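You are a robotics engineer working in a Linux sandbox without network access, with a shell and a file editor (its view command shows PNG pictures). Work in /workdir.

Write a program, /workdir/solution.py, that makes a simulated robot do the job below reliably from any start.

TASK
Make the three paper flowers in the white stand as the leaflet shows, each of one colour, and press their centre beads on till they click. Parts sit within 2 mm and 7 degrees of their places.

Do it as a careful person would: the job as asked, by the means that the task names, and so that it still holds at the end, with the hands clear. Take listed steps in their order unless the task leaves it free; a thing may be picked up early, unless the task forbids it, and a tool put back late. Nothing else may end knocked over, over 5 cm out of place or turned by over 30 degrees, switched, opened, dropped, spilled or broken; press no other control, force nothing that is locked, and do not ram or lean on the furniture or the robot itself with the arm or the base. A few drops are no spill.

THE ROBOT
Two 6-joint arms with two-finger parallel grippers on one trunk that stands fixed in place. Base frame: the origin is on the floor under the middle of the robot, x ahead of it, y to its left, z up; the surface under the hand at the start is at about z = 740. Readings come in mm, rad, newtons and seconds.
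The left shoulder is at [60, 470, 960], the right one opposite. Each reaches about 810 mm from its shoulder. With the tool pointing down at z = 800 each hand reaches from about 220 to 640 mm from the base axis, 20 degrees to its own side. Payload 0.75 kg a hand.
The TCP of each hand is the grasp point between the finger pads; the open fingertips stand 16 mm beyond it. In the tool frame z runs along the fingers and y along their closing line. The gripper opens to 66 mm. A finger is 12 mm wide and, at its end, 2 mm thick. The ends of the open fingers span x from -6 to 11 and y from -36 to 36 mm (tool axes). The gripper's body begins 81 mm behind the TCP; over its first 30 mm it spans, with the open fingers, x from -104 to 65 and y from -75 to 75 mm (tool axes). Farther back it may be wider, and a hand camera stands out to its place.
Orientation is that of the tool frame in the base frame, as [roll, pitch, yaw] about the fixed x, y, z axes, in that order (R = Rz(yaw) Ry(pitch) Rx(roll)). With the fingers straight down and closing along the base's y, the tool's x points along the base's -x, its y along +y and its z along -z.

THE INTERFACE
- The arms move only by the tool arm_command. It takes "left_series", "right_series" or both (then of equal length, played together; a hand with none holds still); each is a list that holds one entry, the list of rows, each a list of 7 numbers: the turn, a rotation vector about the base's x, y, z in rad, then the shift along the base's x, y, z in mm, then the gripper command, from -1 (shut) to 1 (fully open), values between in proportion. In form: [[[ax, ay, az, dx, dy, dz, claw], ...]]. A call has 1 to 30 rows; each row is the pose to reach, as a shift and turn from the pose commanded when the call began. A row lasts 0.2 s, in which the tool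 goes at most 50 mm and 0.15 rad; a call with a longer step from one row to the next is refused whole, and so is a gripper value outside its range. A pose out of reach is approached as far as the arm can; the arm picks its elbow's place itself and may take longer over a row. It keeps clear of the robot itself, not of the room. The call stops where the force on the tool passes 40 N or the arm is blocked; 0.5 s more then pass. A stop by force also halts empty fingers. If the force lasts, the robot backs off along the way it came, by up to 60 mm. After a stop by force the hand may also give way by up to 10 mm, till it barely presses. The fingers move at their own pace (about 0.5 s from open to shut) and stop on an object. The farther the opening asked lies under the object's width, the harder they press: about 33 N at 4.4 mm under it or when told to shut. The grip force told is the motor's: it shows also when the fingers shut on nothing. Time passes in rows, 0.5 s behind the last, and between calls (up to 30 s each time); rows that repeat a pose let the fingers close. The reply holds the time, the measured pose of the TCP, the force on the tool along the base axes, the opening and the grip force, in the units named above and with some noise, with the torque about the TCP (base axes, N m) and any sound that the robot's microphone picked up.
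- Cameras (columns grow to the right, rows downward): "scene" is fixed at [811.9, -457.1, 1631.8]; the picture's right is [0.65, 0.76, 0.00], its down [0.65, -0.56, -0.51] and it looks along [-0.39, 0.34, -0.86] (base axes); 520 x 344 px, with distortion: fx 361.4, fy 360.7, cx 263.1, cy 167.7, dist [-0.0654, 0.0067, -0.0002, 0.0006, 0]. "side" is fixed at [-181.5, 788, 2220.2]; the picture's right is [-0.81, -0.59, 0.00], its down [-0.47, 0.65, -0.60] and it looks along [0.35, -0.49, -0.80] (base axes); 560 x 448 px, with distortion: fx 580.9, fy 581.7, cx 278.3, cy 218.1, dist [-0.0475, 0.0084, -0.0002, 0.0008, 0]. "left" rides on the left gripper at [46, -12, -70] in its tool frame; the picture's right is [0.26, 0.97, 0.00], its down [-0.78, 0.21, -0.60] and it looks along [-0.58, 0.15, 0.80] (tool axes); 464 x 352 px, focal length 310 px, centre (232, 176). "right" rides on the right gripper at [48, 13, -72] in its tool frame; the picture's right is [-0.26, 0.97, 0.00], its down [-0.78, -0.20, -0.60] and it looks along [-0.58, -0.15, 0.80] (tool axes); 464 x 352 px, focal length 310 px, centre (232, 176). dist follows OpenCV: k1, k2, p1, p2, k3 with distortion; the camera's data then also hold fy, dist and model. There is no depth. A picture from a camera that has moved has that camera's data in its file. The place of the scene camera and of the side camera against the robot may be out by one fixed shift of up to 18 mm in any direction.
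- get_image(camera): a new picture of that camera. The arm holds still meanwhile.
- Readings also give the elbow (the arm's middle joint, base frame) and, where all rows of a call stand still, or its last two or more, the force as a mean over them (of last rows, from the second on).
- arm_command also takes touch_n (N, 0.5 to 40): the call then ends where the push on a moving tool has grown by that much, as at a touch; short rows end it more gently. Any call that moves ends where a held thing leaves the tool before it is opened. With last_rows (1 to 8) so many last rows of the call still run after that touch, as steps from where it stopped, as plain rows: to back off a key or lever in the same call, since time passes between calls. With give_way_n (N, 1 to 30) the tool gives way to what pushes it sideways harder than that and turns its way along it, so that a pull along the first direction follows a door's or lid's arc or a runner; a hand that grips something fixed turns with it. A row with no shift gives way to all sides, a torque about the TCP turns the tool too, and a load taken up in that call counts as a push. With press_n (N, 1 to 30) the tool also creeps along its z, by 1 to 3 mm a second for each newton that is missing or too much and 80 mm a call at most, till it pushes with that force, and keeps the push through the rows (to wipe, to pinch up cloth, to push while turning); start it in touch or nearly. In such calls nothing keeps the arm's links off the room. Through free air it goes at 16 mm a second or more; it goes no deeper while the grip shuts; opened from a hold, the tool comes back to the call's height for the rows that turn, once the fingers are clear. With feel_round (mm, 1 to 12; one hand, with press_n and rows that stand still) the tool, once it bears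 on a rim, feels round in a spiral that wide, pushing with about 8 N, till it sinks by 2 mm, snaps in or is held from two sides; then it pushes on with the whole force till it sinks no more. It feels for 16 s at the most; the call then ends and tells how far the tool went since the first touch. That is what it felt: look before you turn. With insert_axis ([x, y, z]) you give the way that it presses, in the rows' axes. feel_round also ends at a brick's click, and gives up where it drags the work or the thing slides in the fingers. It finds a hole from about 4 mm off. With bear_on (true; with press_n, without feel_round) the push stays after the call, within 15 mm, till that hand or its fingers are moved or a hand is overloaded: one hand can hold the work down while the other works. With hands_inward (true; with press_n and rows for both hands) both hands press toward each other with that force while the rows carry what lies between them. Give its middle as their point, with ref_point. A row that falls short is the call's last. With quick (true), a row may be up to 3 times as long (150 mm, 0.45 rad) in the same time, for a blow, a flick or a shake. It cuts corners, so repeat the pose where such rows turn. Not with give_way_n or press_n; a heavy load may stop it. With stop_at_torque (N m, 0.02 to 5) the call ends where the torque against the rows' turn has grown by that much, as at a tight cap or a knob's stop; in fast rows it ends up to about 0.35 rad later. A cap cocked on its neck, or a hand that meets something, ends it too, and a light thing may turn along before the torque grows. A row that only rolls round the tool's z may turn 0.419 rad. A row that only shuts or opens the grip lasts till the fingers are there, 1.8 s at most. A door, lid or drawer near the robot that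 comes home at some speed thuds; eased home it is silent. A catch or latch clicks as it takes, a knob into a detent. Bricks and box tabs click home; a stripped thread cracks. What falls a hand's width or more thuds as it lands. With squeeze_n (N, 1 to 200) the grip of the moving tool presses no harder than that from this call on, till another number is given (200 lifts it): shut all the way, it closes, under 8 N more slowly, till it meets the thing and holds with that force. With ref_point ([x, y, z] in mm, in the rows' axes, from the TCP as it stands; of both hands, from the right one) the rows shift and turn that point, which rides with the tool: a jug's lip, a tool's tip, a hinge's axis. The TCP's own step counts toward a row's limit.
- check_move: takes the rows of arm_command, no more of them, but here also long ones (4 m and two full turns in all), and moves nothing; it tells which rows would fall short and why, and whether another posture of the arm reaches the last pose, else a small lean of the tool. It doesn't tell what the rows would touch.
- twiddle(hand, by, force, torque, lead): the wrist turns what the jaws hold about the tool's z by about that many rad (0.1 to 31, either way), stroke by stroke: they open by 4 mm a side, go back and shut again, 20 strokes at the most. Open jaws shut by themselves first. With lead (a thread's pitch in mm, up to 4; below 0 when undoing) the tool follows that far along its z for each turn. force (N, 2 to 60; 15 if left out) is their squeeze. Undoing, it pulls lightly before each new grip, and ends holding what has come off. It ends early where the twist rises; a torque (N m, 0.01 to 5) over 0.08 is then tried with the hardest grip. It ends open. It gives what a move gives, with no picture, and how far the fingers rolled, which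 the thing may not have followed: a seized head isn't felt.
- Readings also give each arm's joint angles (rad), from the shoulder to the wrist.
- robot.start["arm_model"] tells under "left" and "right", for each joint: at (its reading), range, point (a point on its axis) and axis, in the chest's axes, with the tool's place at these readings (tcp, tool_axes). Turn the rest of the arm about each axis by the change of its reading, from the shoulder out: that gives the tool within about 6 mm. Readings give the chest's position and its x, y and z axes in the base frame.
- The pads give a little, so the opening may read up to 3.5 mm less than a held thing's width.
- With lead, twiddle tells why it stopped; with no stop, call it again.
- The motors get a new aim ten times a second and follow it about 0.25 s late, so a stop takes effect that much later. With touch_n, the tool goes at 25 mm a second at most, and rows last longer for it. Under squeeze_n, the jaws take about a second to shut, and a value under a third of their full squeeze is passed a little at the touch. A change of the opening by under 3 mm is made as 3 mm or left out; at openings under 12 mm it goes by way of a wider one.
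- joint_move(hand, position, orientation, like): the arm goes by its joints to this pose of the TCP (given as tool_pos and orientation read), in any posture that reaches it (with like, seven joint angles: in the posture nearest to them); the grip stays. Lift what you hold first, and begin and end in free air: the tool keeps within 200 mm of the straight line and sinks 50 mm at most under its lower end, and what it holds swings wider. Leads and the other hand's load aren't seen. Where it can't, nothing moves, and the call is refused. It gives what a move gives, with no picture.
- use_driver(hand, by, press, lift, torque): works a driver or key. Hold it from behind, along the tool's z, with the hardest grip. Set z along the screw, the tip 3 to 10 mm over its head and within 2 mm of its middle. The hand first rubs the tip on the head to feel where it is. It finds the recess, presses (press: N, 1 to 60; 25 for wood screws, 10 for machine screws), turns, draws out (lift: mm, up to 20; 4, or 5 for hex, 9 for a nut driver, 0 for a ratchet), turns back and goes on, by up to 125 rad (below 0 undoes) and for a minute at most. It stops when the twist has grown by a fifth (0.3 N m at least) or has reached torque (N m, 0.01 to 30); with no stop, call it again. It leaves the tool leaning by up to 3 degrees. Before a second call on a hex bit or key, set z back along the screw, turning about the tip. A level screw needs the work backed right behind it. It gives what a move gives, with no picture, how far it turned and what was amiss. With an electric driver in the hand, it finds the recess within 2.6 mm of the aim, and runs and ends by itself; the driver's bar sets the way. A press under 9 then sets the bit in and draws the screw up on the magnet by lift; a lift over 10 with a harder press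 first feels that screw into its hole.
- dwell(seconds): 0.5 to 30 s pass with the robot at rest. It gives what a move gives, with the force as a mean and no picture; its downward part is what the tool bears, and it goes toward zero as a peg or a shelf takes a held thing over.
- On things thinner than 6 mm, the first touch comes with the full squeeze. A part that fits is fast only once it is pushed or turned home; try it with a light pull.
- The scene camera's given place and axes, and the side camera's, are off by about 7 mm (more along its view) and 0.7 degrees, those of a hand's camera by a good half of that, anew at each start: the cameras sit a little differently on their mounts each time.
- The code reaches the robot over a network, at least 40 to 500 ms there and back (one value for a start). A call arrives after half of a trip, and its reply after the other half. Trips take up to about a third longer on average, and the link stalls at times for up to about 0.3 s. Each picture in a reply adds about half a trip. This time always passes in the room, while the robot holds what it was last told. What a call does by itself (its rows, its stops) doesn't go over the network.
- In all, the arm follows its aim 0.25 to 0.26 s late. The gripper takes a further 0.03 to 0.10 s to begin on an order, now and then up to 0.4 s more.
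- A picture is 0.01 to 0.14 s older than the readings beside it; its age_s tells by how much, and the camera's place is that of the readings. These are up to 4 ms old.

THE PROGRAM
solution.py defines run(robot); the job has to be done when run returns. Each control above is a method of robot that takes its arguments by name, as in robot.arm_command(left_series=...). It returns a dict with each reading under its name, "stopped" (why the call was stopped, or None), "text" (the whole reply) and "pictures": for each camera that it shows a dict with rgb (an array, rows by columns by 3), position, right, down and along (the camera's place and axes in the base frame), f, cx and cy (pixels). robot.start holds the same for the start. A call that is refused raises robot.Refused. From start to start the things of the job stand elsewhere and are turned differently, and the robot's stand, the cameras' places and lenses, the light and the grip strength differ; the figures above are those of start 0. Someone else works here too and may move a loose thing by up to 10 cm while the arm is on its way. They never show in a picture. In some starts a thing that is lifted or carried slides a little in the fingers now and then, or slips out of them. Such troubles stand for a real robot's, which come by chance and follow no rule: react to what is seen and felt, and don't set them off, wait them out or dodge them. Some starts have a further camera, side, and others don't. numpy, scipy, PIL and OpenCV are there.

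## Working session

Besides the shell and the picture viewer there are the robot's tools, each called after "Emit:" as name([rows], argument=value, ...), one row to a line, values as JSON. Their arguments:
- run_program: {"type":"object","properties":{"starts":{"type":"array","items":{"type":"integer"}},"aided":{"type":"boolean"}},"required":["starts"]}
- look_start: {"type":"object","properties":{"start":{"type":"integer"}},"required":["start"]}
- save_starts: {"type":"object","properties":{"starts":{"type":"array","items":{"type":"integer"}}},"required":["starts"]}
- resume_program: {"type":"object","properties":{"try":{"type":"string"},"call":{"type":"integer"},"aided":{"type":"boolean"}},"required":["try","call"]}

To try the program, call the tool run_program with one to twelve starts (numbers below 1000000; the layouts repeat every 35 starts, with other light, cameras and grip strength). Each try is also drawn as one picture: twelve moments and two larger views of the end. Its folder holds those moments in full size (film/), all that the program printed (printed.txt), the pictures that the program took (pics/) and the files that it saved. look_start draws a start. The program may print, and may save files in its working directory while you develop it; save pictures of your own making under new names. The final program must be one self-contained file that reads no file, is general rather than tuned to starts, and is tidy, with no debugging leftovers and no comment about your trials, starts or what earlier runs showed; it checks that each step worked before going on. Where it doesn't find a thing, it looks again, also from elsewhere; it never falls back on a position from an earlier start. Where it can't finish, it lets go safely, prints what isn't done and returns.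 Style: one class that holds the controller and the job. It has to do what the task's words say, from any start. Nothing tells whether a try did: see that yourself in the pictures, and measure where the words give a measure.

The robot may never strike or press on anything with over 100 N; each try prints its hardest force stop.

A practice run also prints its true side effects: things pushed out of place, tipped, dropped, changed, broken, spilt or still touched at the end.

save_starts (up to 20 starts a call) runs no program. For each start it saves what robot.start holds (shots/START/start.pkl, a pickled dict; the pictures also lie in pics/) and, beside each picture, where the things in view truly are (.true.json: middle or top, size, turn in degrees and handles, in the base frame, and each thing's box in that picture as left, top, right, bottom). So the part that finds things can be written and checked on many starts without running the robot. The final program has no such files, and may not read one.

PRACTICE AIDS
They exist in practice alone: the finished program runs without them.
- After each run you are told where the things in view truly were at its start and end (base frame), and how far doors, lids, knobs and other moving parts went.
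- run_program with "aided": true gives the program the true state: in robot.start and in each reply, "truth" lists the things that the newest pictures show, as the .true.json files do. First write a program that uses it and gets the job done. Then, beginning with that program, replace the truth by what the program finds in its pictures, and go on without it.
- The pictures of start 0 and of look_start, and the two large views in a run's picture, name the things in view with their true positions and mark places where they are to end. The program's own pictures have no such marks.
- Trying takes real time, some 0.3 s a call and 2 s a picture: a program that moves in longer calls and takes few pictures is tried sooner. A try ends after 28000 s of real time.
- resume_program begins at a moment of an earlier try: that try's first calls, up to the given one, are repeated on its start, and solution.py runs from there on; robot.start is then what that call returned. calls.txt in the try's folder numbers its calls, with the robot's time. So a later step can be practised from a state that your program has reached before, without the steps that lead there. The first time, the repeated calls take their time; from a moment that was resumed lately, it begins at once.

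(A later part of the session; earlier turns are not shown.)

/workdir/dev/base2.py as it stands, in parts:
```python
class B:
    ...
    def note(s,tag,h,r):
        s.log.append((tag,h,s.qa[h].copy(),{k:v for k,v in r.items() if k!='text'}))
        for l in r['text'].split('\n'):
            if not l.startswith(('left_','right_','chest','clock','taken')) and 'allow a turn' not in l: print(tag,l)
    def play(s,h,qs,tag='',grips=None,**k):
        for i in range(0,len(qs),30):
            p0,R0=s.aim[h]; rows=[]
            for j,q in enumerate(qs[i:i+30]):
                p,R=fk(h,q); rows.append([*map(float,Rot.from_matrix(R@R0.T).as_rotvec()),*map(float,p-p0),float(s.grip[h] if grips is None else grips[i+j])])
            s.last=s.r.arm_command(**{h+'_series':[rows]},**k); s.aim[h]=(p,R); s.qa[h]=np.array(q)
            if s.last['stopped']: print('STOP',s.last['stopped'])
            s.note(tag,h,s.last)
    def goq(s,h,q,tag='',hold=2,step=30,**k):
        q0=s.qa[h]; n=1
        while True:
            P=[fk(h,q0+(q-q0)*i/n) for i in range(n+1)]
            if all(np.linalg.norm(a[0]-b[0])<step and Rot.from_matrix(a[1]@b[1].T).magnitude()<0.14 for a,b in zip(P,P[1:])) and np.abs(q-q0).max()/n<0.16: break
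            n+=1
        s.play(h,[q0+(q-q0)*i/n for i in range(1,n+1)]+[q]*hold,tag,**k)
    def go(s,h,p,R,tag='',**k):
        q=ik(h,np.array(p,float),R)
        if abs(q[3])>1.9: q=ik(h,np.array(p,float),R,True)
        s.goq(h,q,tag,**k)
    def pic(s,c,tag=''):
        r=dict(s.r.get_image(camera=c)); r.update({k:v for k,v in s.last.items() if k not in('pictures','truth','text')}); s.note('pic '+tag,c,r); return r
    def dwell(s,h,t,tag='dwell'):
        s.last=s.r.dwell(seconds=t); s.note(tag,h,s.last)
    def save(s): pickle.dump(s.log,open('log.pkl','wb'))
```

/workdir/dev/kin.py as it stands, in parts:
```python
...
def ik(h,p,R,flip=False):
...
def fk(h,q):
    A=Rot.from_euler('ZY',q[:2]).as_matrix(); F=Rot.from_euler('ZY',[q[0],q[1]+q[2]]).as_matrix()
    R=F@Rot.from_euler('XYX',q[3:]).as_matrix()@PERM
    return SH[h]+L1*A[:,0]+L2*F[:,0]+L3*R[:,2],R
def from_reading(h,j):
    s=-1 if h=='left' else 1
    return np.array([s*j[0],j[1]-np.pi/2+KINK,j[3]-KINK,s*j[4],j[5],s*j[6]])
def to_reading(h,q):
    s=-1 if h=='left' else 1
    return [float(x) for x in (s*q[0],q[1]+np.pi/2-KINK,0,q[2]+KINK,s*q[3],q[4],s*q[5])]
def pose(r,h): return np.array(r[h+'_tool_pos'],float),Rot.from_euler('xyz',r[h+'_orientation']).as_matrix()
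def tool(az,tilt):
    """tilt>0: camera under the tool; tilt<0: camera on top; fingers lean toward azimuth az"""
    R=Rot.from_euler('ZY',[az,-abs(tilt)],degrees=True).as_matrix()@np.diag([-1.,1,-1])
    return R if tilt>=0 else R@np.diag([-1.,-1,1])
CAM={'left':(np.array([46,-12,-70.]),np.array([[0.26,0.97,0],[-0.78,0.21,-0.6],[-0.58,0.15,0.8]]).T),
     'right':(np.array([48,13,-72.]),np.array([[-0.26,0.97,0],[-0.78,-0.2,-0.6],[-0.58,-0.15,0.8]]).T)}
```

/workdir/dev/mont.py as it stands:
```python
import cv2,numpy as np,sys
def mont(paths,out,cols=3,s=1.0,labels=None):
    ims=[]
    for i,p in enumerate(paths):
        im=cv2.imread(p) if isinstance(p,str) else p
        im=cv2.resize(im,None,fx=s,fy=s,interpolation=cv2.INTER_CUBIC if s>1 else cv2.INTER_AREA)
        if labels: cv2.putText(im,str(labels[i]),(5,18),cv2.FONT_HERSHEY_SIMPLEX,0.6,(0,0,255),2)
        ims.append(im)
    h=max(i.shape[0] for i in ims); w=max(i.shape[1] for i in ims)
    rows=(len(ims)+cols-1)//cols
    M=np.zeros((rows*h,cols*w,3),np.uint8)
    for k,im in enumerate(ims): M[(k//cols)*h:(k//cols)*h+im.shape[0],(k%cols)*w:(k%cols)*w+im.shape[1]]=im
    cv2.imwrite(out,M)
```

```bash
cd /workdir; ls runs; python3 -c "import matplotlib" ; cat > dev/plot.py <<'E'
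import numpy as np,cv2
def plot(series,w=420,h=260,title='',xr=None,yr=None):
    im=np.full((h,w,3),255,np.uint8)
    X=np.concatenate([np.asarray(s[0],float) for s in series]);Y=np.concatenate([np.asarray(s[1],float) for s in series])
    x0,x1=xr or (X.min(),X.max()+1e-9); y0,y1=yr or (Y.min(),Y.max()+1e-9)
    f=lambda x,y:(int(50+(x-x0)/(x1-x0)*(w-60)),int(h-20-(y-y0)/(y1-y0)*(h-45)))
    for t in np.linspace(0,1,5):
        y=y0+t*(y1-y0); cv2.line(im,f(x0,y),f(x1,y),(225,225,225)); cv2.putText(im,'%.3g'%y,(0,f(x0,y)[1]+4),0,0.38,(0,0,0))
        x=x0+t*(x1-x0); cv2.line(im,f(x,y0),f(x,y1),(225,225,225)); cv2.putText(im,'%.3g'%x,(f(x,y0)[0]-18,h-4),0,0.38,(0,0,0))
    cols=[(200,0,0),(0,0,220),(0,150,0),(0,150,200),(150,0,150),(100,100,100)]
    for k,s in enumerate(series):
        P=[f(x,y) for x,y in zip(s[0],s[1])]
        for p in P: cv2.circle(im,p,2,cols[k%6],-1)
        if len(s)<3:
            for a,b in zip(P,P[1:]): cv2.line(im,a,b,cols[k%6],1,cv2.LINE_AA)
    cv2.putText(im,title,(55,14),0,0.45,(0,0,0)); return im
E
cat > /tmp/t.py <<'E'
exec(open('/workdir/dev/kin.py').read())
import sys,glob; sys.path.insert(0,'/workdir/dev')
from plot import plot
from mont import mont
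S={j:[] for j in range(6)}
for f in sorted(glob.glob('/workdir/runs/00[89]*/log.pkl')):
    L=pickle.load(open(f,'rb'))
    for t,h,qa,r in L:
        if t in('start','jm','post','dwell') and h=='left':
            q=ik(h,*pose(r,h)); print(t,r['clock'],(qa-q)*1000,r[h+'_ft_force'])
    for j in range(6):
        D=np.array([(qa[j],ik(h,*pose(r,h))[j]) for t,h,qa,r in L if t=='j%d'%j])
        for k in (0,20): S[j].append(((D[k:k+20,0]-D[k+19,0])*1000,(D[k:k+20,1]-D[k+19,0])*1000))
mont([plot(S[j],title='joint %d: meas vs cmd mrad'%j,w=520,h=400,xr=(-45,45),yr=(-45,45)) for j in range(6)],'/workdir/view/a.png',3)
E
python3 /tmp/t.py | head -24
```

```text
002_start1
004_start0
005_start0
006_start0
007_start0
008_start0
008_start3
start 2.7 [-0.84 -0.1   0.16 -1.58  1.19 -0.63] [1.0, -1.1, -0.3]
jm 7.6 [  4.06  -8.81   3.03   2.18 -11.18   8.87] [0.1, -0.6, 2.3]
dwell 10.4 [  3.76 -10.28  -1.6    1.14  -4.15   5.6 ] [0.9, -0.4, 1.6]
post 15.8 [ -4.72 -10.82 -13.25   2.23  -4.59   4.6 ] [-3.7, 6.2, -0.3]
dwell 18.7 [ -3.86 -11.22 -12.92  -1.35  -3.87   6.34] [-1.8, 3.2, 0.6]
dwell 51.0 [  4.58 -15.   -11.44   4.86  -2.88  -4.23] [-0.8, 2.3, 1.0]
dwell 83.5 [  2.11 -10.52  -8.85   1.88  -3.68   0.22] [-1.8, 2.6, 1.4]
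dwell 115.9 [  1.32 -15.36  -4.79  -0.97  -4.4    6.11] [-1.0, 1.7, -0.8]
dwell 148.2 [  0.49 -18.    -6.11   1.09  -1.2   -0.29] [1.9, -0.9, 0.5]
dwell 180.6 [ -0.47 -19.07  -9.58  -0.14   3.45  -2.47] [0.0, 0.4, -0.1]
dwell 212.9 [  1.17 -19.95  -3.92   2.17 -10.03   3.6 ] [-1.1, 1.6, -0.5]
post 216.0 [  3.36 -22.22  -7.6   -9.05   3.84   4.87] [3.5, -3.0, -1.8]
dwell 218.8 [  2.49 -21.66  -7.59  -3.66   2.83  -0.97] [3.4, -3.5, -2.3]
dwell 251.1 [  6.28 -16.12  -6.67   1.57  -5.18   3.86] [0.9, -0.7, -0.4]
dwell 283.5 [ 1.77 -5.33 -5.61  6.87 -1.32 -5.19] [-0.4, 0.3, 1.6]
dwell 315.8 [ 1.03 -9.18 -3.62  4.97  0.52 -0.15] [1.0, -0.8, 1.1]
dwell 348.2 [  1.55 -11.17  -3.84   6.31  -9.18  -0.41] [-0.5, 0.3, 0.7]
dwell 380.6 [  1.16 -12.2   -5.41  -7.3   -6.84  10.54] [0.6, 0.8, 0.8]
dwell 413.1 [  1.66 -12.16  -7.31  -4.9   -6.    17.13] [0.1, -0.1, -0.6]
start 2.6 [ 0.54 -0.15  0.53 -0.75 -1.03  0.59] [-0.7, 0.3, -0.1]
jm 7.2 [ -2.48  -8.3    2.5   -1.22 -12.46   7.56] [0.5, 0.4, 1.4]
dwell 9.8 [-2.94 -7.38 -1.23  0.98 -8.44  3.06] [0.9, 0.2, 1.8]
post 15.0 [ -2.45 -10.15 -16.23  -1.62  -6.72  11.65] [-3.4, 5.7, 1.0]
dwell 17.6 [ -2.69 -10.78 -14.36   1.32  -6.5    8.95] [-3.5, 5.3, 1.1]Traceback (most recent call last):
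  File "<string>", line 1, in <module>
    import matplotlib
ModuleNotFoundError: No module named 'matplotlib'
```

View /workdir/view/a.png

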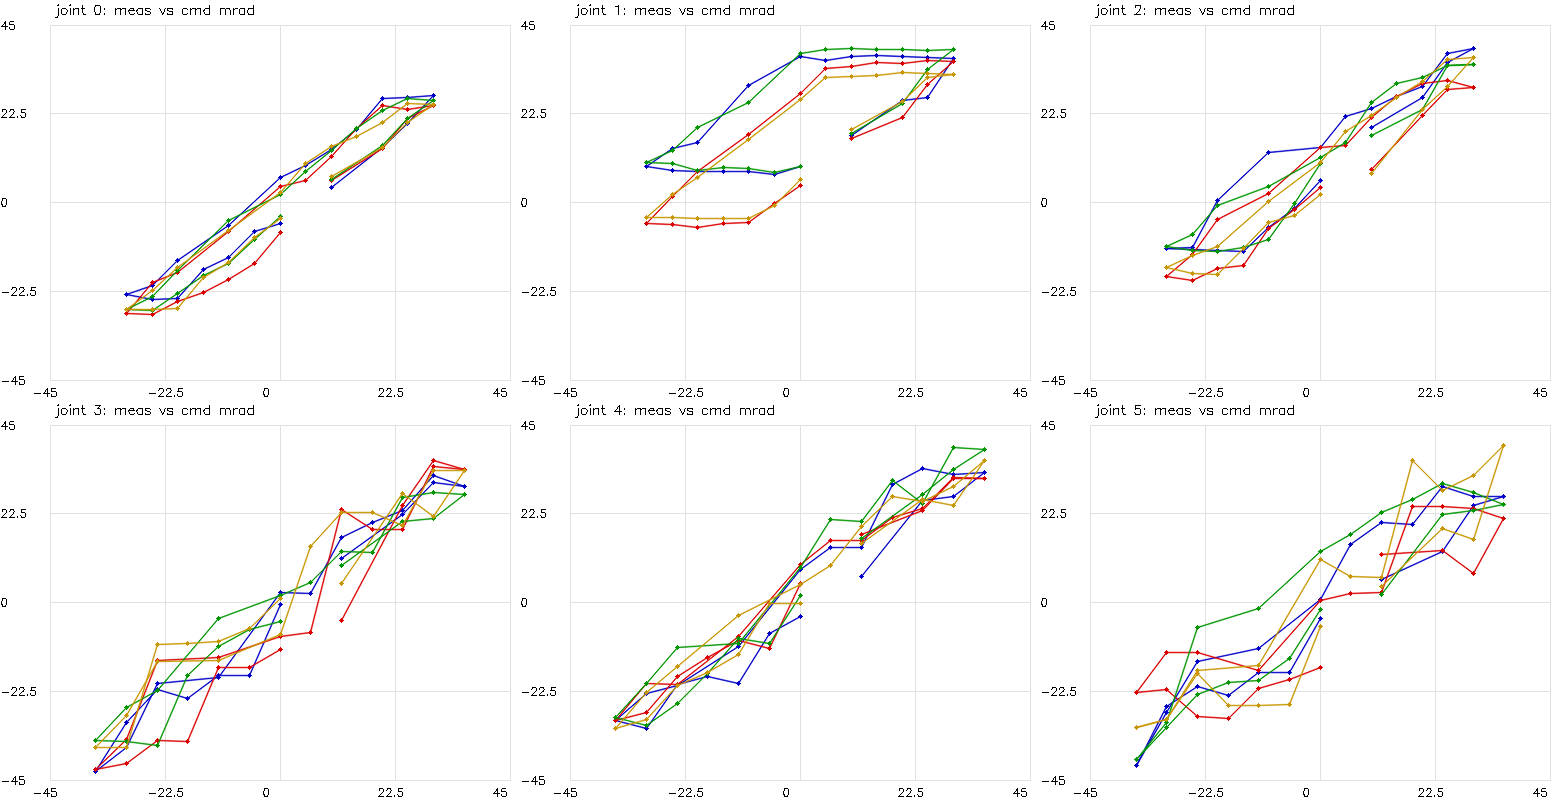

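```bash
cd /workdir; cat > /tmp/t.py <<'E'
exec(open('/workdir/dev/kin.py').read())
np.set_printoptions(precision=1)
L=pickle.load(open('/workdir/runs/008_start0/log.pkl','rb'))
n=0
for t,h,qa,r in L[4:]:
    n+=1
    if n==1: q0=qa; p0=fk(h,qa)[0]
    if n<14 or 68<n<84:
        q=ik(h,*pose(r,h)); print(t,r['clock'],(qa-q0)*1000,(q-q0)*1000,(from_reading(h,r[h+'_joint angles'])-q0)*1000, pose(r,h)[0]-fk(h,qa)[0])
E
python3 /tmp/t.py | sed 's/  */ /g'
```

```text
post 15.8 [0. 0. 0. 0. 0. 0.] [ 4.7 10.8 13.3 -2.2 4.6 -4.6] [ 5. 11.7 11.9 -0.1 4.6 -5.9] [ -1.2 6. -11.9]
dwell 18.7 [0. 0. 0. 0. 0. 0.] [ 3.9 11.2 12.9 1.3 3.9 -6.3] [ 3. 13.7 9.9 1.9 4.6 -5.9] [ -1.1 5.7 -11.8]
j0 20.1 [10. 0. 0. 0. 0. 0.] [ 3.8 12. 11.6 2.3 5.1 -6.9] [ 3. 13.7 9.9 2.9 3.6 -5.9] [ -5.3 1.6 -11.8]
j0 21.5 [20. 0. 0. 0. 0. 0.] [14. 12. 12.1 -0.3 4.1 -2.4] [14. 13.7 9.9 1.9 3.6 -4.9] [ -5.5 1.4 -12.1]
j0 22.9 [25. 0. 0. 0. 0. 0.] [19.9 12.7 11.3 -3.9 5.1 -2.3] [21. 13.7 9.9 -3.1 3.6 -2.9] [ -5.5 1.5 -12.4]
j0 24.3 [30. 0. 0. 0. 0. 0.] [27.1 12.1 11.7 -6.9 4.8 7.8] [26. 13.7 9.9 -3.1 4.6 4.1] [ -4.9 2.2 -12.3]
j0 25.8 [25. 0. 0. 0. 0. 0.] [26.5 12.7 8.7 -9.9 8.5 5.9] [26. 13.7 8.9 -9.1 8.6 6.1] [ -3.1 3.9 -12. ]
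j0 27.2 [20. 0. 0. 0. 0. 0.] [26.4 11.8 9.7 -4.3 -0.2 5.7] [26. 13.7 6.9 -2.1 -0.4 4.1] [ 0.1 5. -10.9]
j0 28.6 [15. 0. 0. 0. 0. 0.] [18.5 12.9 9. 1.3 -0. -3.5] [19. 13.7 6.9 1.9 -0.4 -2.9] [ -0.5 4.1 -11. ]
j0 30.1 [10. 0. 0. 0. 0. 0.] [13.5 13.4 7.8 0.1 9.1 -2.4] [14. 15.7 6.9 1.9 8.6 -2.9] [ -1. 5.4 -11.7]
j0 31.5 [5. 0. 0. 0. 0. 0.] [ 9.5 13.2 8.2 -2.6 4.7 2.9] [10. 15.7 6.9 -2.1 4.6 4.1] [ -0.6 4.9 -11.5]
j0 32.9 [0. 0. 0. 0. 0. 0.] [ 6.3 13.7 7.4 -5. 2.6 1.2] [ 7. 15.7 6.9 -3.1 1.6 1.1] [ 0.2 5. -11.4]
j0 34.4 [-10. 0. 0. 0. 0. 0.] [-5.8 13.6 9.1 0.5 -1.5 1.7] [-6. 15.7 6.9 1.9 -0.4 1.1] [ -0.1 4.2 -11.4]
j3 121.6 [ 0. 0. 0. 36. 0. 0.] [-0.1 16.4 5. 29.3 -0.5 -2.4] [-0. 17.7 4.9 30.9 -0.4 -4.9] [ -2.3 1.4 -12. ]
j3 123.0 [ 0. 0. 0. 30. 0. 0.] [-0.6 16.8 5.2 32.1 0.5 -5. ] [-0. 17.7 4.9 32.9 -0.4 -4.9] [ -1.6 1.9 -11.9]
j3 124.4 [ 0. 0. 0. 24. 0. 0.] [-0.9 16.7 5.8 23.4 7.1 -4.5] [-0. 17.7 4.9 23.9 4.6 -4.9] [ -2.6 2.9 -12.7]
j3 125.8 [ 0. 0. 0. 18. 0. 0.] [-0.6 15.8 7.6 20.2 4.3 -3.8] [-0. 17.7 4.9 20.9 4.6 -4.9] [ -2.2 3.1 -12.5]
j3 127.2 [ 0. 0. 0. 12. 0. 0.] [-1. 16. 6.7 16.5 5.7 -3.7] [-0. 17.7 4.9 16.9 4.6 -4.9] [ -2.1 3.1 -12.4]
j3 128.6 [0. 0. 0. 6. 0. 0.] [-0.6 16.1 7. 2.3 1.6 -3. ] [-0. 17.7 4.9 2.9 1.6 -4.9] [ -2.6 2.1 -12.6]
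j3 130.0 [0. 0. 0. 0. 0. 0.] [-0.8 16.1 7.5 2.5 1.3 -3.4] [-0. 17.7 4.9 2.9 1.6 -2.9] [ -2.1 2.5 -12.4]
j3 131.4 [ 0. 0. 0. -12. 0. 0.] [ -0.7 16.8 6.2 -19. 5.6 5.3] [ -0. 17.7 4.9 -19.1 4.6 6.1] [ -3.2 2.5 -13.2]
j3 132.9 [ 0. 0. 0. -24. 0. 0.] [ -0.3 16.6 6.2 -20.6 7.6 2.6] [ -0. 18.7 4.9 -19.1 8.6 2.1] [ -2. 3.6 -12.7]
j3 134.3 [ 0. 0. 0. -30. 0. 0.] [ -0.3 17.4 5.3 -36.8 7.9 5.1] [ -0. 18.7 2.9 -35.1 8.6 4.1] [ -3.1 2.8 -13.3]
j3 135.8 [ 0. 0. 0. -36. 0. 0.] [ -0.3 17.6 4.2 -42.9 8. 5.5] [ -0. 18.7 2.9 -40.1 6.6 4.1] [ -2.9 2.6 -13. ]
j3 137.2 [ 0. 0. 0. -30. 0. 0.] [ -0.4 17.3 5.5 -30.3 -3. -0.5] [ -0. 18.7 2.9 -30.1 -2.4 -0.9] [ -1.7 1.4 -12.2]
j3 138.6 [ 0. 0. 0. -24. 0. 0.] [ -1.4 18.6 3.8 -22.2 -0.6 -5.7] [ -0. 18.7 2.9 -24.1 -2.4 -0.9] [ -1.8 1.2 -12.4]
j3 140.0 [ 0. 0. 0. -18. 0. 0.] [ -0.7 18. 5.1 -24.4 6.4 -1.9] [ -0. 18.7 2.9 -24.1 4.6 -0.9] [ -3.1 2.4 -13.5]
j3 141.4 [ 0. 0. 0. -12. 0. 0.] [ -0.1 17.2 6.6 -18.5 5.1 2.7] [ -0. 18.7 2.9 -17.1 6.6 1.1] [ -2.9 2.8 -13.5]
```

```bash
cd /workdir; cat > dev/e4.py <<'E'
def run(robot):
    b=B(robot)
    for h,sg in (('right',-1),('left',1)):
        b.go(h,[440,sg*120,900],tool(-25*sg,-33),'post')
        for i in range(8): b.dwell(h,0.5)
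        q=b.qa[h].copy()
        for i in range(6): b.play(h,[q],'one0')
        for i in range(6): b.play(h,[q]*3,'three0')
        for i in range(8): q[4]+=0.003; b.play(h,[q],'one')
        for i in range(8): q[4]-=0.003; b.play(h,[q]*3,'three')
        for i in range(8): q[4]+=0.003; b.play(h,[q-np.eye(6)[4]*0.002,q-np.eye(6)[4]*0.001,q],'ramp')
        for i in range(4): b.dwell(h,0.5)
        b.go(h,[340,sg*350,1000],tool(-25*sg,-33),'post')
    b.save()
E
cat dev/kin.py dev/base2.py dev/e4.py > solution.py
```

```text
(no output)
```

Emit:
run_program(starts=[0])

```text
start 0: the program ran to its end; ended at 160 s after 102 calls; force stops 0; side effects: none; picture: runs/009_start0/film.png
truly, at the start (base frame, mm): white flower stand middle [457.0, -30.0, 763.0], turned -87.0 degrees; moss card middle [382.0, -300.0, 757.0], turned -90.0 degrees; flower stem middle [585.0, -385.0, 811.0], turned -90.0 degrees; leaf collar middle [693.0, -280.0, 744.0], turned -164.0 degrees; large petal cup middle [471.0, 254.0, 754.0], turned 89.0 degrees; middle petal cup middle [413.0, 342.0, 754.0], turned -77.0 degrees; small petal cup middle [631.0, 329.0, 754.0], turned 91.0 degrees; flower stem middle [515.0, -385.0, 811.0], turned -90.0 degrees; leaf collar middle [515.0, -300.0, 752.0], turned -90.0 degrees; large petal cup middle [610.0, 73.0, 746.0], turned 174.0 degrees; middle petal cup middle [458.0, 143.0, 754.0], turned -44.0 degrees; small petal cup middle [408.0, 260.0, 754.0], turned -49.0 degrees; flower stem middle [445.0, -385.0, 811.0], turned -90.0 degrees; leaf collar middle [502.0, -227.0, 752.0], turned 176.0 degrees; large petal cup middle [377.0, 130.0, 751.0], turned 54.0 degrees; middle petal cup middle [584.0, 249.0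, 754.0], turned -55.0 degrees
truly, at the end (base frame, mm): white flower stand middle [457.0, -30.0, 763.0], turned -87.0 degrees; moss card middle [382.0, -300.0, 757.0], turned -90.0 degrees; flower stem middle [585.0, -385.0, 811.0], turned -90.0 degrees; leaf collar middle [693.0, -280.0, 744.0], turned -164.0 degrees; large petal cup middle [471.0, 254.0, 754.0], turned 89.0 degrees; middle petal cup middle [413.0, 342.0, 754.0], turned -77.0 degrees; small petal cup middle [631.0, 329.0, 754.0], turned 91.0 degrees; flower stem middle [515.0, -385.0, 811.0], turned -90.0 degrees; leaf collar middle [515.0, -300.0, 752.0], turned -90.0 degrees; large petal cup middle [610.0, 73.0, 746.0], turned 174.0 degrees; middle petal cup middle [458.0, 143.0, 754.0], turned -44.0 degrees; small petal cup middle [408.0, 260.0, 754.0], turned -49.0 degrees; flower stem middle [445.0, -385.0, 811.0], turned -90.0 degrees; leaf collar middle [502.0, -227.0, 752.0], turned 176.0 degrees; large petal cup middle [377.0, 130.0, 751.0], turned 54.0 degrees; middle petal cup middle [584.0, 249.0, 754.0], turned -55.0 degrees
```

```bash
cd /workdir; cat > /tmp/t.py <<'E'
exec(open('/workdir/dev/kin.py').read())
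import sys,glob; sys.path.insert(0,'/workdir/dev')
from plot import plot
from mont import mont
L=pickle.load(open('/workdir/runs/009_start0/log.pkl','rb'))
ims=[]
for hh in ('right','left'):
    D=[(r['clock'],qa,ik(h,*pose(r,h)),pose(r,h)[0]-fk(h,qa)[0]) for t,h,qa,r in L if h==hh and t!='post']
    T=np.arange(len(D)); QA=np.array([d[1] for d in D]); Q=np.array([d[2] for d in D])
    ims.append(plot([(T,(Q[:,j]-QA[0,j])*1000) for j in range(6)],w=600,h=400,title=hh))
    ims.append(plot([(T,(Q[:,4]-QA[0,4])*1000),(T,(QA[:,4]-QA[0,4])*1000)],w=600,h=400))
    ims.append(plot([(T,[d[3][k] for d in D]) for k in range(3)],w=600,h=400))
mont(ims,'/workdir/view/a.png',3)
E
python3 /tmp/t.py
```

```text
(no output)
```

View /workdir/view/a.png

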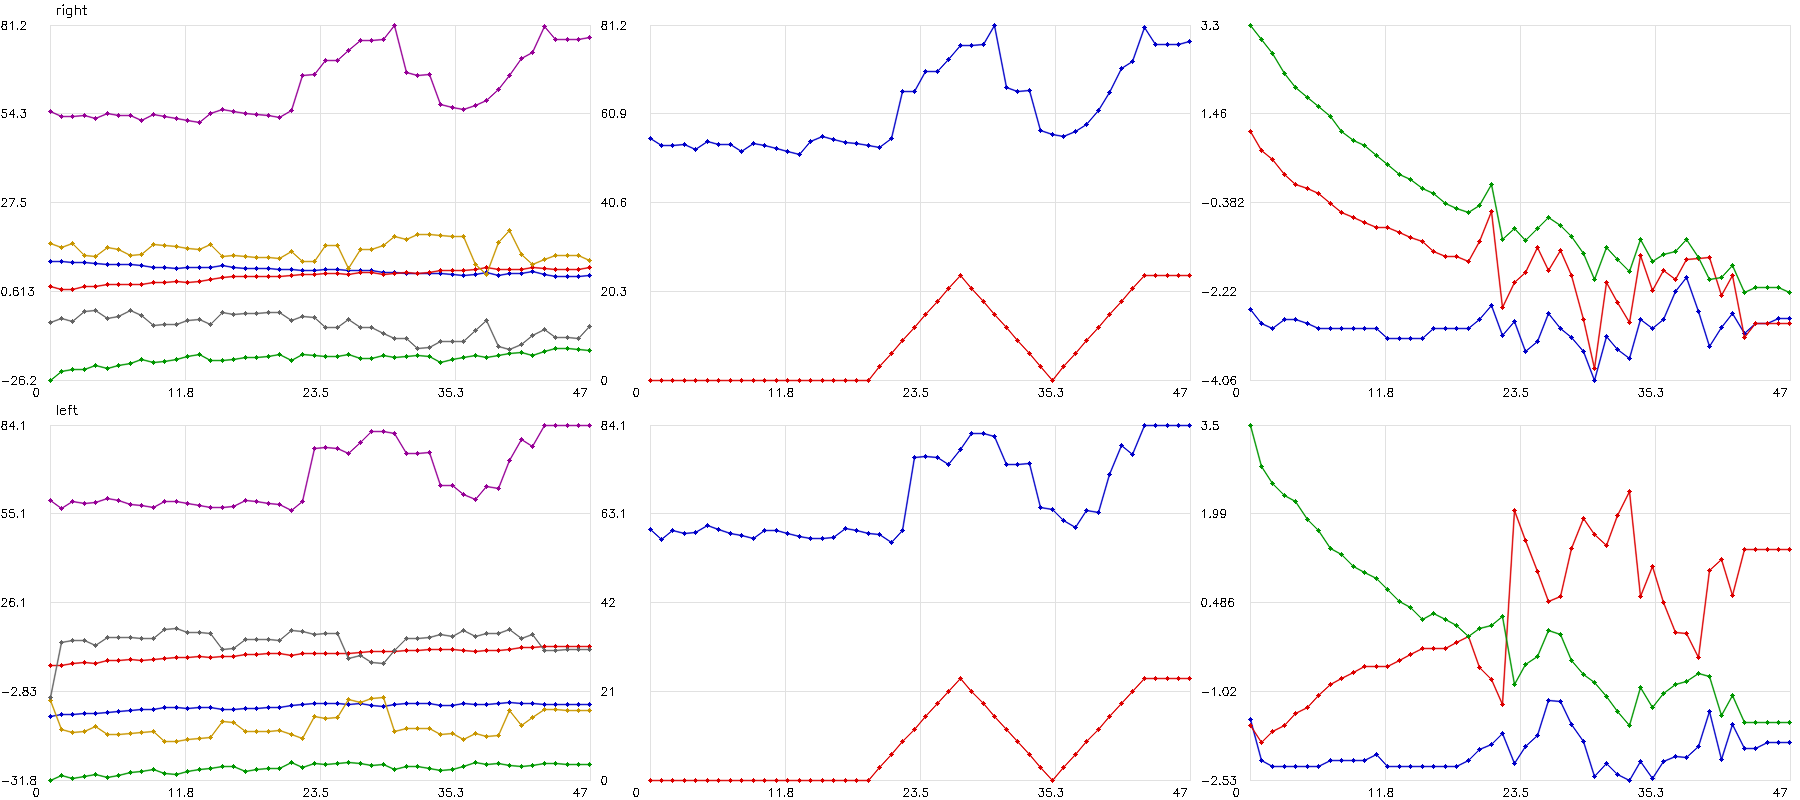

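```bash
cd /workdir; python3 -c "
import sys,glob,pickle; sys.path.insert(0,'dev')
from mont import mont
import cv2,numpy as np
L=pickle.load(open('runs/007_start0/log.pkl','rb'))
D={t:r['pictures'][c]['rgb'][::-1,::-1,::-1].copy() for t,c,r in L}
def cr(t,x,y,r):
    x=int(x/1.35);y=int(y/1.35); im=D[t][max(0,y-r):y+r,x-r:x+r]; im=(255*(im/255.)**0.7).astype(np.uint8); return cv2.resize(im,None,fx=450/(2*r),fy=450/(2*r),interpolation=cv2.INTER_CUBIC)
mont([cr('collar',278,247,72),cr('collar side',331,245,72),cr('large',335,235,70),cr('large side',318,245,70),cr('mid',324,242,55),cr('small',330,225,45),cr('large side',355,382,58),cr('mid side',289,270,55),cr('stem top',375,270,65),cr('bead2',398,200,30),cr('bead',262,142,35),cr('stem',338,160,55)],'view/a.png',4,1)"
```

```text
(no output)
```

View /workdir/view/a.png

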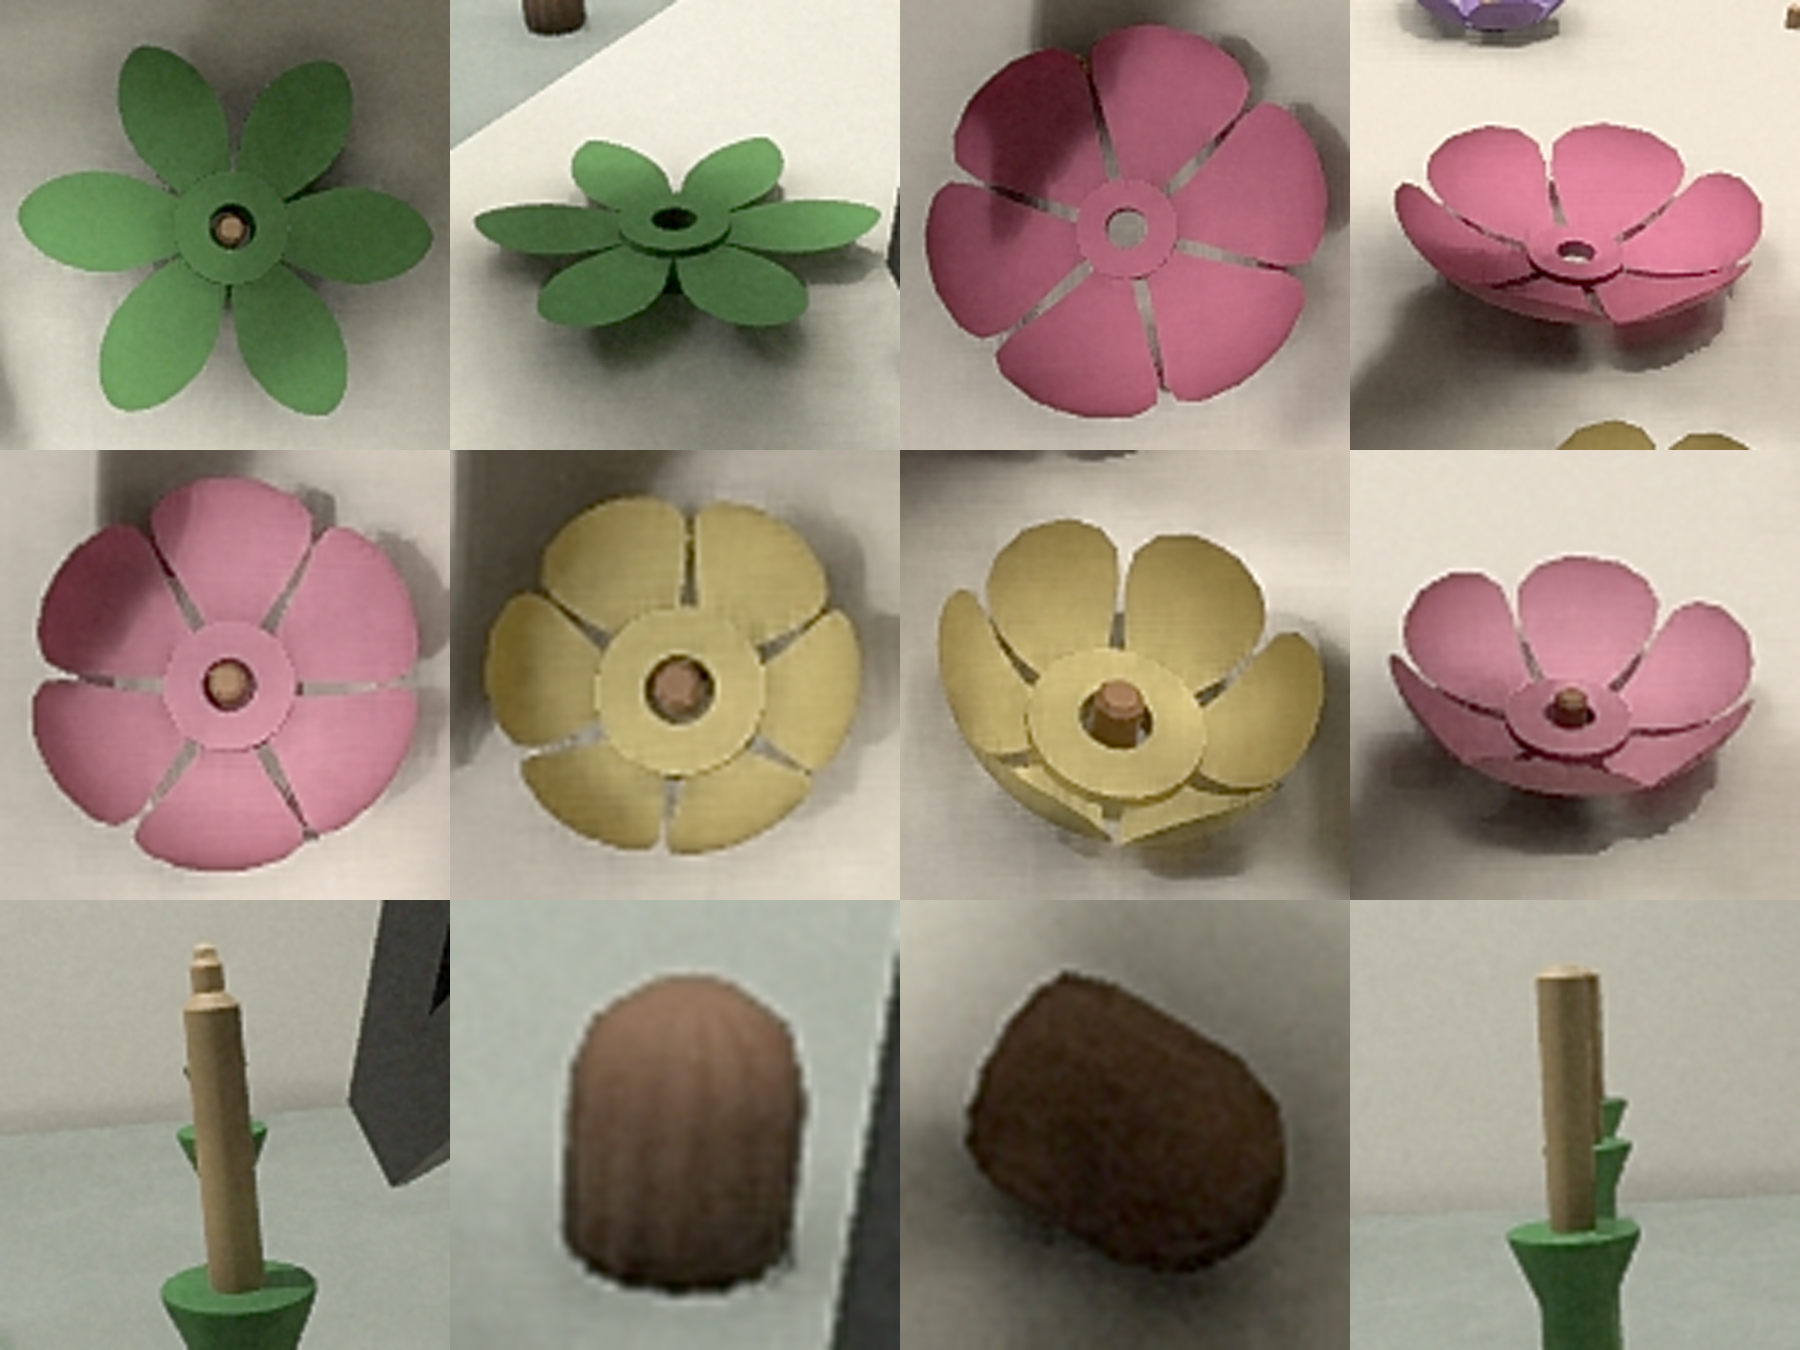

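```bash
cd /workdir; cat >> dev/base2.py <<'E'
def _sync(s,h,p,R):
    p=np.array(p,float); q=ik(h,p,R)
    s.last=s.r.joint_move(hand=h,position=list(p),orientation=list(Rot.from_matrix(R).as_euler('xyz')),like=to_reading(h,q))
    s.aim[h]=(p,R); s.qa[h]=q; s.note('jm',h,s.last)
B.sync=_sync
E
cat > dev/e4.py <<'E'
def run(robot):
    b=B(robot); h='left'
    b.go('right',[330,-400,1050],tool(0,0))
    b.sync(h,[440,120,900],tool(-25,-33)); b.dwell(h,20)
    p,R=b.aim[h]
    for i in list(range(30))+list(range(30,-1,-1)): b.play(h,[ik(h,p,Rot.from_rotvec([0,0.001*i,0]).as_matrix()@R)],'rot')
    for i in list(range(20))+list(range(20,-1,-1)): b.play(h,[ik(h,p+[0,0,-0.5*i],R)],'tra')
    rng=np.random.default_rng(1)
    n=0
    while n<26:
        t=np.array([rng.uniform(400,560),rng.uniform(150,330),754]); az=np.degrees(np.arctan2(t[1]-470,t[0]-60))
        if n<18: R=tool(az+rng.choice([-1,1])*rng.uniform(15,60),-rng.uniform(20,45))
        else: R=tool(az+rng.uniform(-70,70),rng.uniform(0,20))
        c,A=CAM[h]; p=t-R@A[:,2]*rng.uniform(230,300)-R@c
        q=ik(h,p,R)
        if q[2]<0.5 or abs(q[5])>2.9 or q[4]<0.35 or q[4]>2.1 or abs(q[3])>1.4 or p[2]<860: continue
        b.goq(h,q,'far',hold=3); b.pic(h,'far'); n+=1
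    R=tool(-10,-30); c,A=CAM[h]; p=np.array([471,254,754])-R@A[:,2]*135-R@c
    b.go(h,p+[0,0,100],R); b.go(h,p+[0,0,10],R,hold=4); b.pic(h,'near')
    for d in ([8,0,10],[-8,0,10],[0,0,10],[0,8,10],[0,-8,10],[0,0,10],[0,0,35],[0,0,10],[20,0,10],[0,0,10],[0,-20,10],[0,0,10],[0,0,0]):
        b.go(h,p+d,R,hold=4); b.pic(h,'near')
    b.go(h,p+[0,0,100],R)
    b.save()
E
cat dev/kin.py dev/base2.py dev/e4.py > solution.py
```

```text
(no output)
```

Emit:
run_program(starts=[0,35,70])

```text
start 0: the program ran to its end; ended at 296 s after 192 calls; force stops 0; side effects: none; picture: runs/010_start0/film.png
truly, at the start (base frame, mm): white flower stand middle [457.0, -30.0, 763.0], turned -87.0 degrees; moss card middle [382.0, -300.0, 757.0], turned -90.0 degrees; flower stem middle [585.0, -385.0, 811.0], turned -90.0 degrees; leaf collar middle [693.0, -280.0, 744.0], turned -164.0 degrees; large petal cup middle [471.0, 254.0, 754.0], turned 89.0 degrees; middle petal cup middle [413.0, 342.0, 754.0], turned -77.0 degrees; small petal cup middle [631.0, 329.0, 754.0], turned 91.0 degrees; flower stem middle [515.0, -385.0, 811.0], turned -90.0 degrees; leaf collar middle [515.0, -300.0, 752.0], turned -90.0 degrees; large petal cup middle [610.0, 73.0, 746.0], turned 174.0 degrees; middle petal cup middle [458.0, 143.0, 754.0], turned -44.0 degrees; small petal cup middle [408.0, 260.0, 754.0], turned -49.0 degrees; flower stem middle [445.0, -385.0, 811.0], turned -90.0 degrees; leaf collar middle [502.0, -227.0, 752.0], turned 176.0 degrees; large petal cup middle [377.0, 130.0, 751.0], turned 54.0 degrees; middle petal cup middle [584.0, 249.0, 754.0], turned -55.0 degrees
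truly, at the end (base frame, mm): white flower stand middle [457.0, -30.0, 763.0], turned -87.0 degrees; moss card middle [382.0, -300.0, 757.0], turned -90.0 degrees; flower stem middle [585.0, -385.0, 811.0], turned -90.0 degrees; leaf collar middle [693.0, -280.0, 744.0], turned -164.0 degrees; large petal cup middle [471.0, 254.0, 754.0], turned 89.0 degrees; middle petal cup middle [413.0, 342.0, 754.0], turned -77.0 degrees; small petal cup middle [631.0, 329.0, 754.0], turned 91.0 degrees; flower stem middle [515.0, -385.0, 811.0], turned -90.0 degrees; leaf collar middle [515.0, -300.0, 752.0], turned -90.0 degrees; large petal cup middle [610.0, 73.0, 746.0], turned 174.0 degrees; middle petal cup middle [458.0, 143.0, 754.0], turned -44.0 degrees; small petal cup middle [408.0, 260.0, 754.0], turned -49.0 degrees; flower stem middle [445.0, -385.0, 811.0], turned -90.0 degrees; leaf collar middle [502.0, -227.0, 752.0], turned 176.0 degrees; large petal cup middle [377.0, 130.0, 751.0], turned 54.0 degrees; middle petal cup middle [584.0, 249.0, 754.0], turned -55.0 degrees

start 35: the program ran to its end; ended at 254 s after 192 calls; force stops 0; side effects: none; picture: runs/010_start35/film.png
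truly, at the start (base frame, mm): white flower stand middle [457.0, -30.0, 763.0], turned -87.0 degrees; moss card middle [382.0, -300.0, 757.0], turned -90.0 degrees; flower stem middle [585.0, -385.0, 811.0], turned -90.0 degrees; leaf collar middle [693.0, -281.0, 744.0], turned -164.0 degrees; large petal cup middle [471.0, 253.0, 754.0], turned 89.0 degrees; middle petal cup middle [413.0, 342.0, 754.0], turned -77.0 degrees; small petal cup middle [631.0, 329.0, 754.0], turned 91.0 degrees; flower stem middle [515.0, -385.0, 811.0], turned -90.0 degrees; leaf collar middle [515.0, -300.0, 752.0], turned -90.0 degrees; large petal cup middle [610.0, 73.0, 746.0], turned 174.0 degrees; middle petal cup middle [458.0, 143.0, 754.0], turned -44.0 degrees; small petal cup middle [408.0, 260.0, 754.0], turned -49.0 degrees; flower stem middle [445.0, -385.0, 811.0], turned -90.0 degrees; leaf collar middle [502.0, -227.0, 752.0], turned 176.0 degrees; large petal cup middle [377.0, 130.0, 751.0], turned 54.0 degrees; middle petal cup middle [584.0, 249.0, 754.0], turned -55.0 degrees
truly, at the end (base frame, mm): white flower stand middle [457.0, -30.0, 763.0], turned -87.0 degrees; moss card middle [382.0, -300.0, 757.0], turned -90.0 degrees; flower stem middle [585.0, -385.0, 811.0], turned -90.0 degrees; leaf collar middle [693.0, -281.0, 744.0], turned -164.0 degrees; large petal cup middle [471.0, 253.0, 754.0], turned 89.0 degrees; middle petal cup middle [413.0, 342.0, 754.0], turned -77.0 degrees; small petal cup middle [631.0, 329.0, 754.0], turned 91.0 degrees; flower stem middle [515.0, -385.0, 811.0], turned -90.0 degrees; leaf collar middle [515.0, -300.0, 752.0], turned -90.0 degrees; large petal cup middle [610.0, 73.0, 746.0], turned 174.0 degrees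; middle petal cup middle [458.0, 143.0, 754.0], turned -44.0 degrees; small petal cup middle [408.0, 260.0, 754.0], turned -49.0 degrees; flower stem middle [445.0, -385.0, 811.0], turned -90.0 degrees; leaf collar middle [502.0, -227.0, 752.0], turned 176.0 degrees; large petal cup middle [377.0, 130.0, 751.0], turned 54.0 degrees; middle petal cup middle [584.0, 249.0, 754.0], turned -55.0 degrees

start 70: the program ran to its end; ended at 239 s after 192 calls; force stops 0; side effects: none; picture: runs/010_start70/film.png
truly, at the start (base frame, mm): white flower stand middle [457.0, -30.0, 763.0], turned -87.0 degrees; moss card middle [382.0, -300.0, 757.0], turned -90.0 degrees; flower stem middle [585.0, -385.0, 811.0], turned -90.0 degrees; leaf collar middle [693.0, -281.0, 744.0], turned -164.0 degrees; large petal cup middle [471.0, 253.0, 754.0], turned 89.0 degrees; middle petal cup middle [413.0, 342.0, 754.0], turned -77.0 degrees; small petal cup middle [631.0, 329.0, 754.0], turned 91.0 degrees; flower stem middle [515.0, -385.0, 811.0], turned -90.0 degrees; leaf collar middle [515.0, -300.0, 752.0], turned -90.0 degrees; large petal cup middle [610.0, 73.0, 746.0], turned 174.0 degrees; middle petal cup middle [458.0, 143.0, 754.0], turned -44.0 degrees; small petal cup middle [408.0, 260.0, 754.0], turned -49.0 degrees; flower stem middle [445.0, -385.0, 811.0], turned -90.0 degrees; leaf collar middle [502.0, -227.0, 752.0], turned 176.0 degrees; large petal cup middle [377.0, 130.0, 751.0], turned 54.0 degrees; middle petal cup middle [584.0, 249.0, 754.0], turned -55.0 degrees
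truly, at the end (base frame, mm): white flower stand middle [457.0, -30.0, 763.0], turned -87.0 degrees; moss card middle [382.0, -300.0, 757.0], turned -90.0 degrees; flower stem middle [585.0, -385.0, 811.0], turned -90.0 degrees; leaf collar middle [693.0, -281.0, 744.0], turned -164.0 degrees; large petal cup middle [471.0, 253.0, 754.0], turned 89.0 degrees; middle petal cup middle [413.0, 342.0, 754.0], turned -77.0 degrees; small petal cup middle [631.0, 329.0, 754.0], turned 91.0 degrees; flower stem middle [515.0, -385.0, 811.0], turned -90.0 degrees; leaf collar middle [515.0, -300.0, 752.0], turned -90.0 degrees; large petal cup middle [610.0, 73.0, 746.0], turned 174.0 degrees; middle petal cup middle [458.0, 143.0, 754.0], turned -44.0 degrees; small petal cup middle [408.0, 260.0, 754.0], turned -49.0 degrees; flower stem middle [445.0, -385.0, 811.0], turned -90.0 degrees; leaf collar middle [502.0, -227.0, 752.0], turned 176.0 degrees; large petal cup middle [377.0, 130.0, 751.0], turned 54.0 degrees; middle petal cup middle [584.0, 249.0, 754.0], turned -55.0 degrees
```

```bash
cd /workdir; cat > /tmp/t.py <<'E'
exec(open('/workdir/dev/kin.py').read())
import sys,glob; sys.path.insert(0,'/workdir/dev')
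from plot import plot
from mont import mont
ims=[]
for s in (0,35):
    L=pickle.load(open(f'/workdir/runs/010_start{s}/log.pkl','rb'))
    for tag in ('rot','tra'):
        D=[(fk(h,qa),pose(r,h)) for t,h,qa,r in L if t==tag]
        T=np.arange(len(D)); p0,R0=D[0][0]
        rv=np.array([Rot.from_matrix(d[1][1]@R0.T).as_rotvec() for d in D])*1000; dp=np.array([d[1][0]-p0 for d in D])
        ims.append(plot([(T,rv[:,j]-rv[0,j]) for j in range(3)],w=450,h=300,title=tag+' rot'))
        ims.append(plot([(T,dp[:,j]-dp[0,j]) for j in range(3)],w=450,h=300,title=tag+' pos'))
P=[r['pictures']['left']['rgb'][:,:,::-1] for t,h,qa,r in L if t.startswith('pic')]
ims+=[cv2.resize(P[i],(450,340)) for i in (0,5,20,27)]
mont(ims,'/workdir/view/a.png',4)
E
python3 /tmp/t.py
```

```text
(no output)
```

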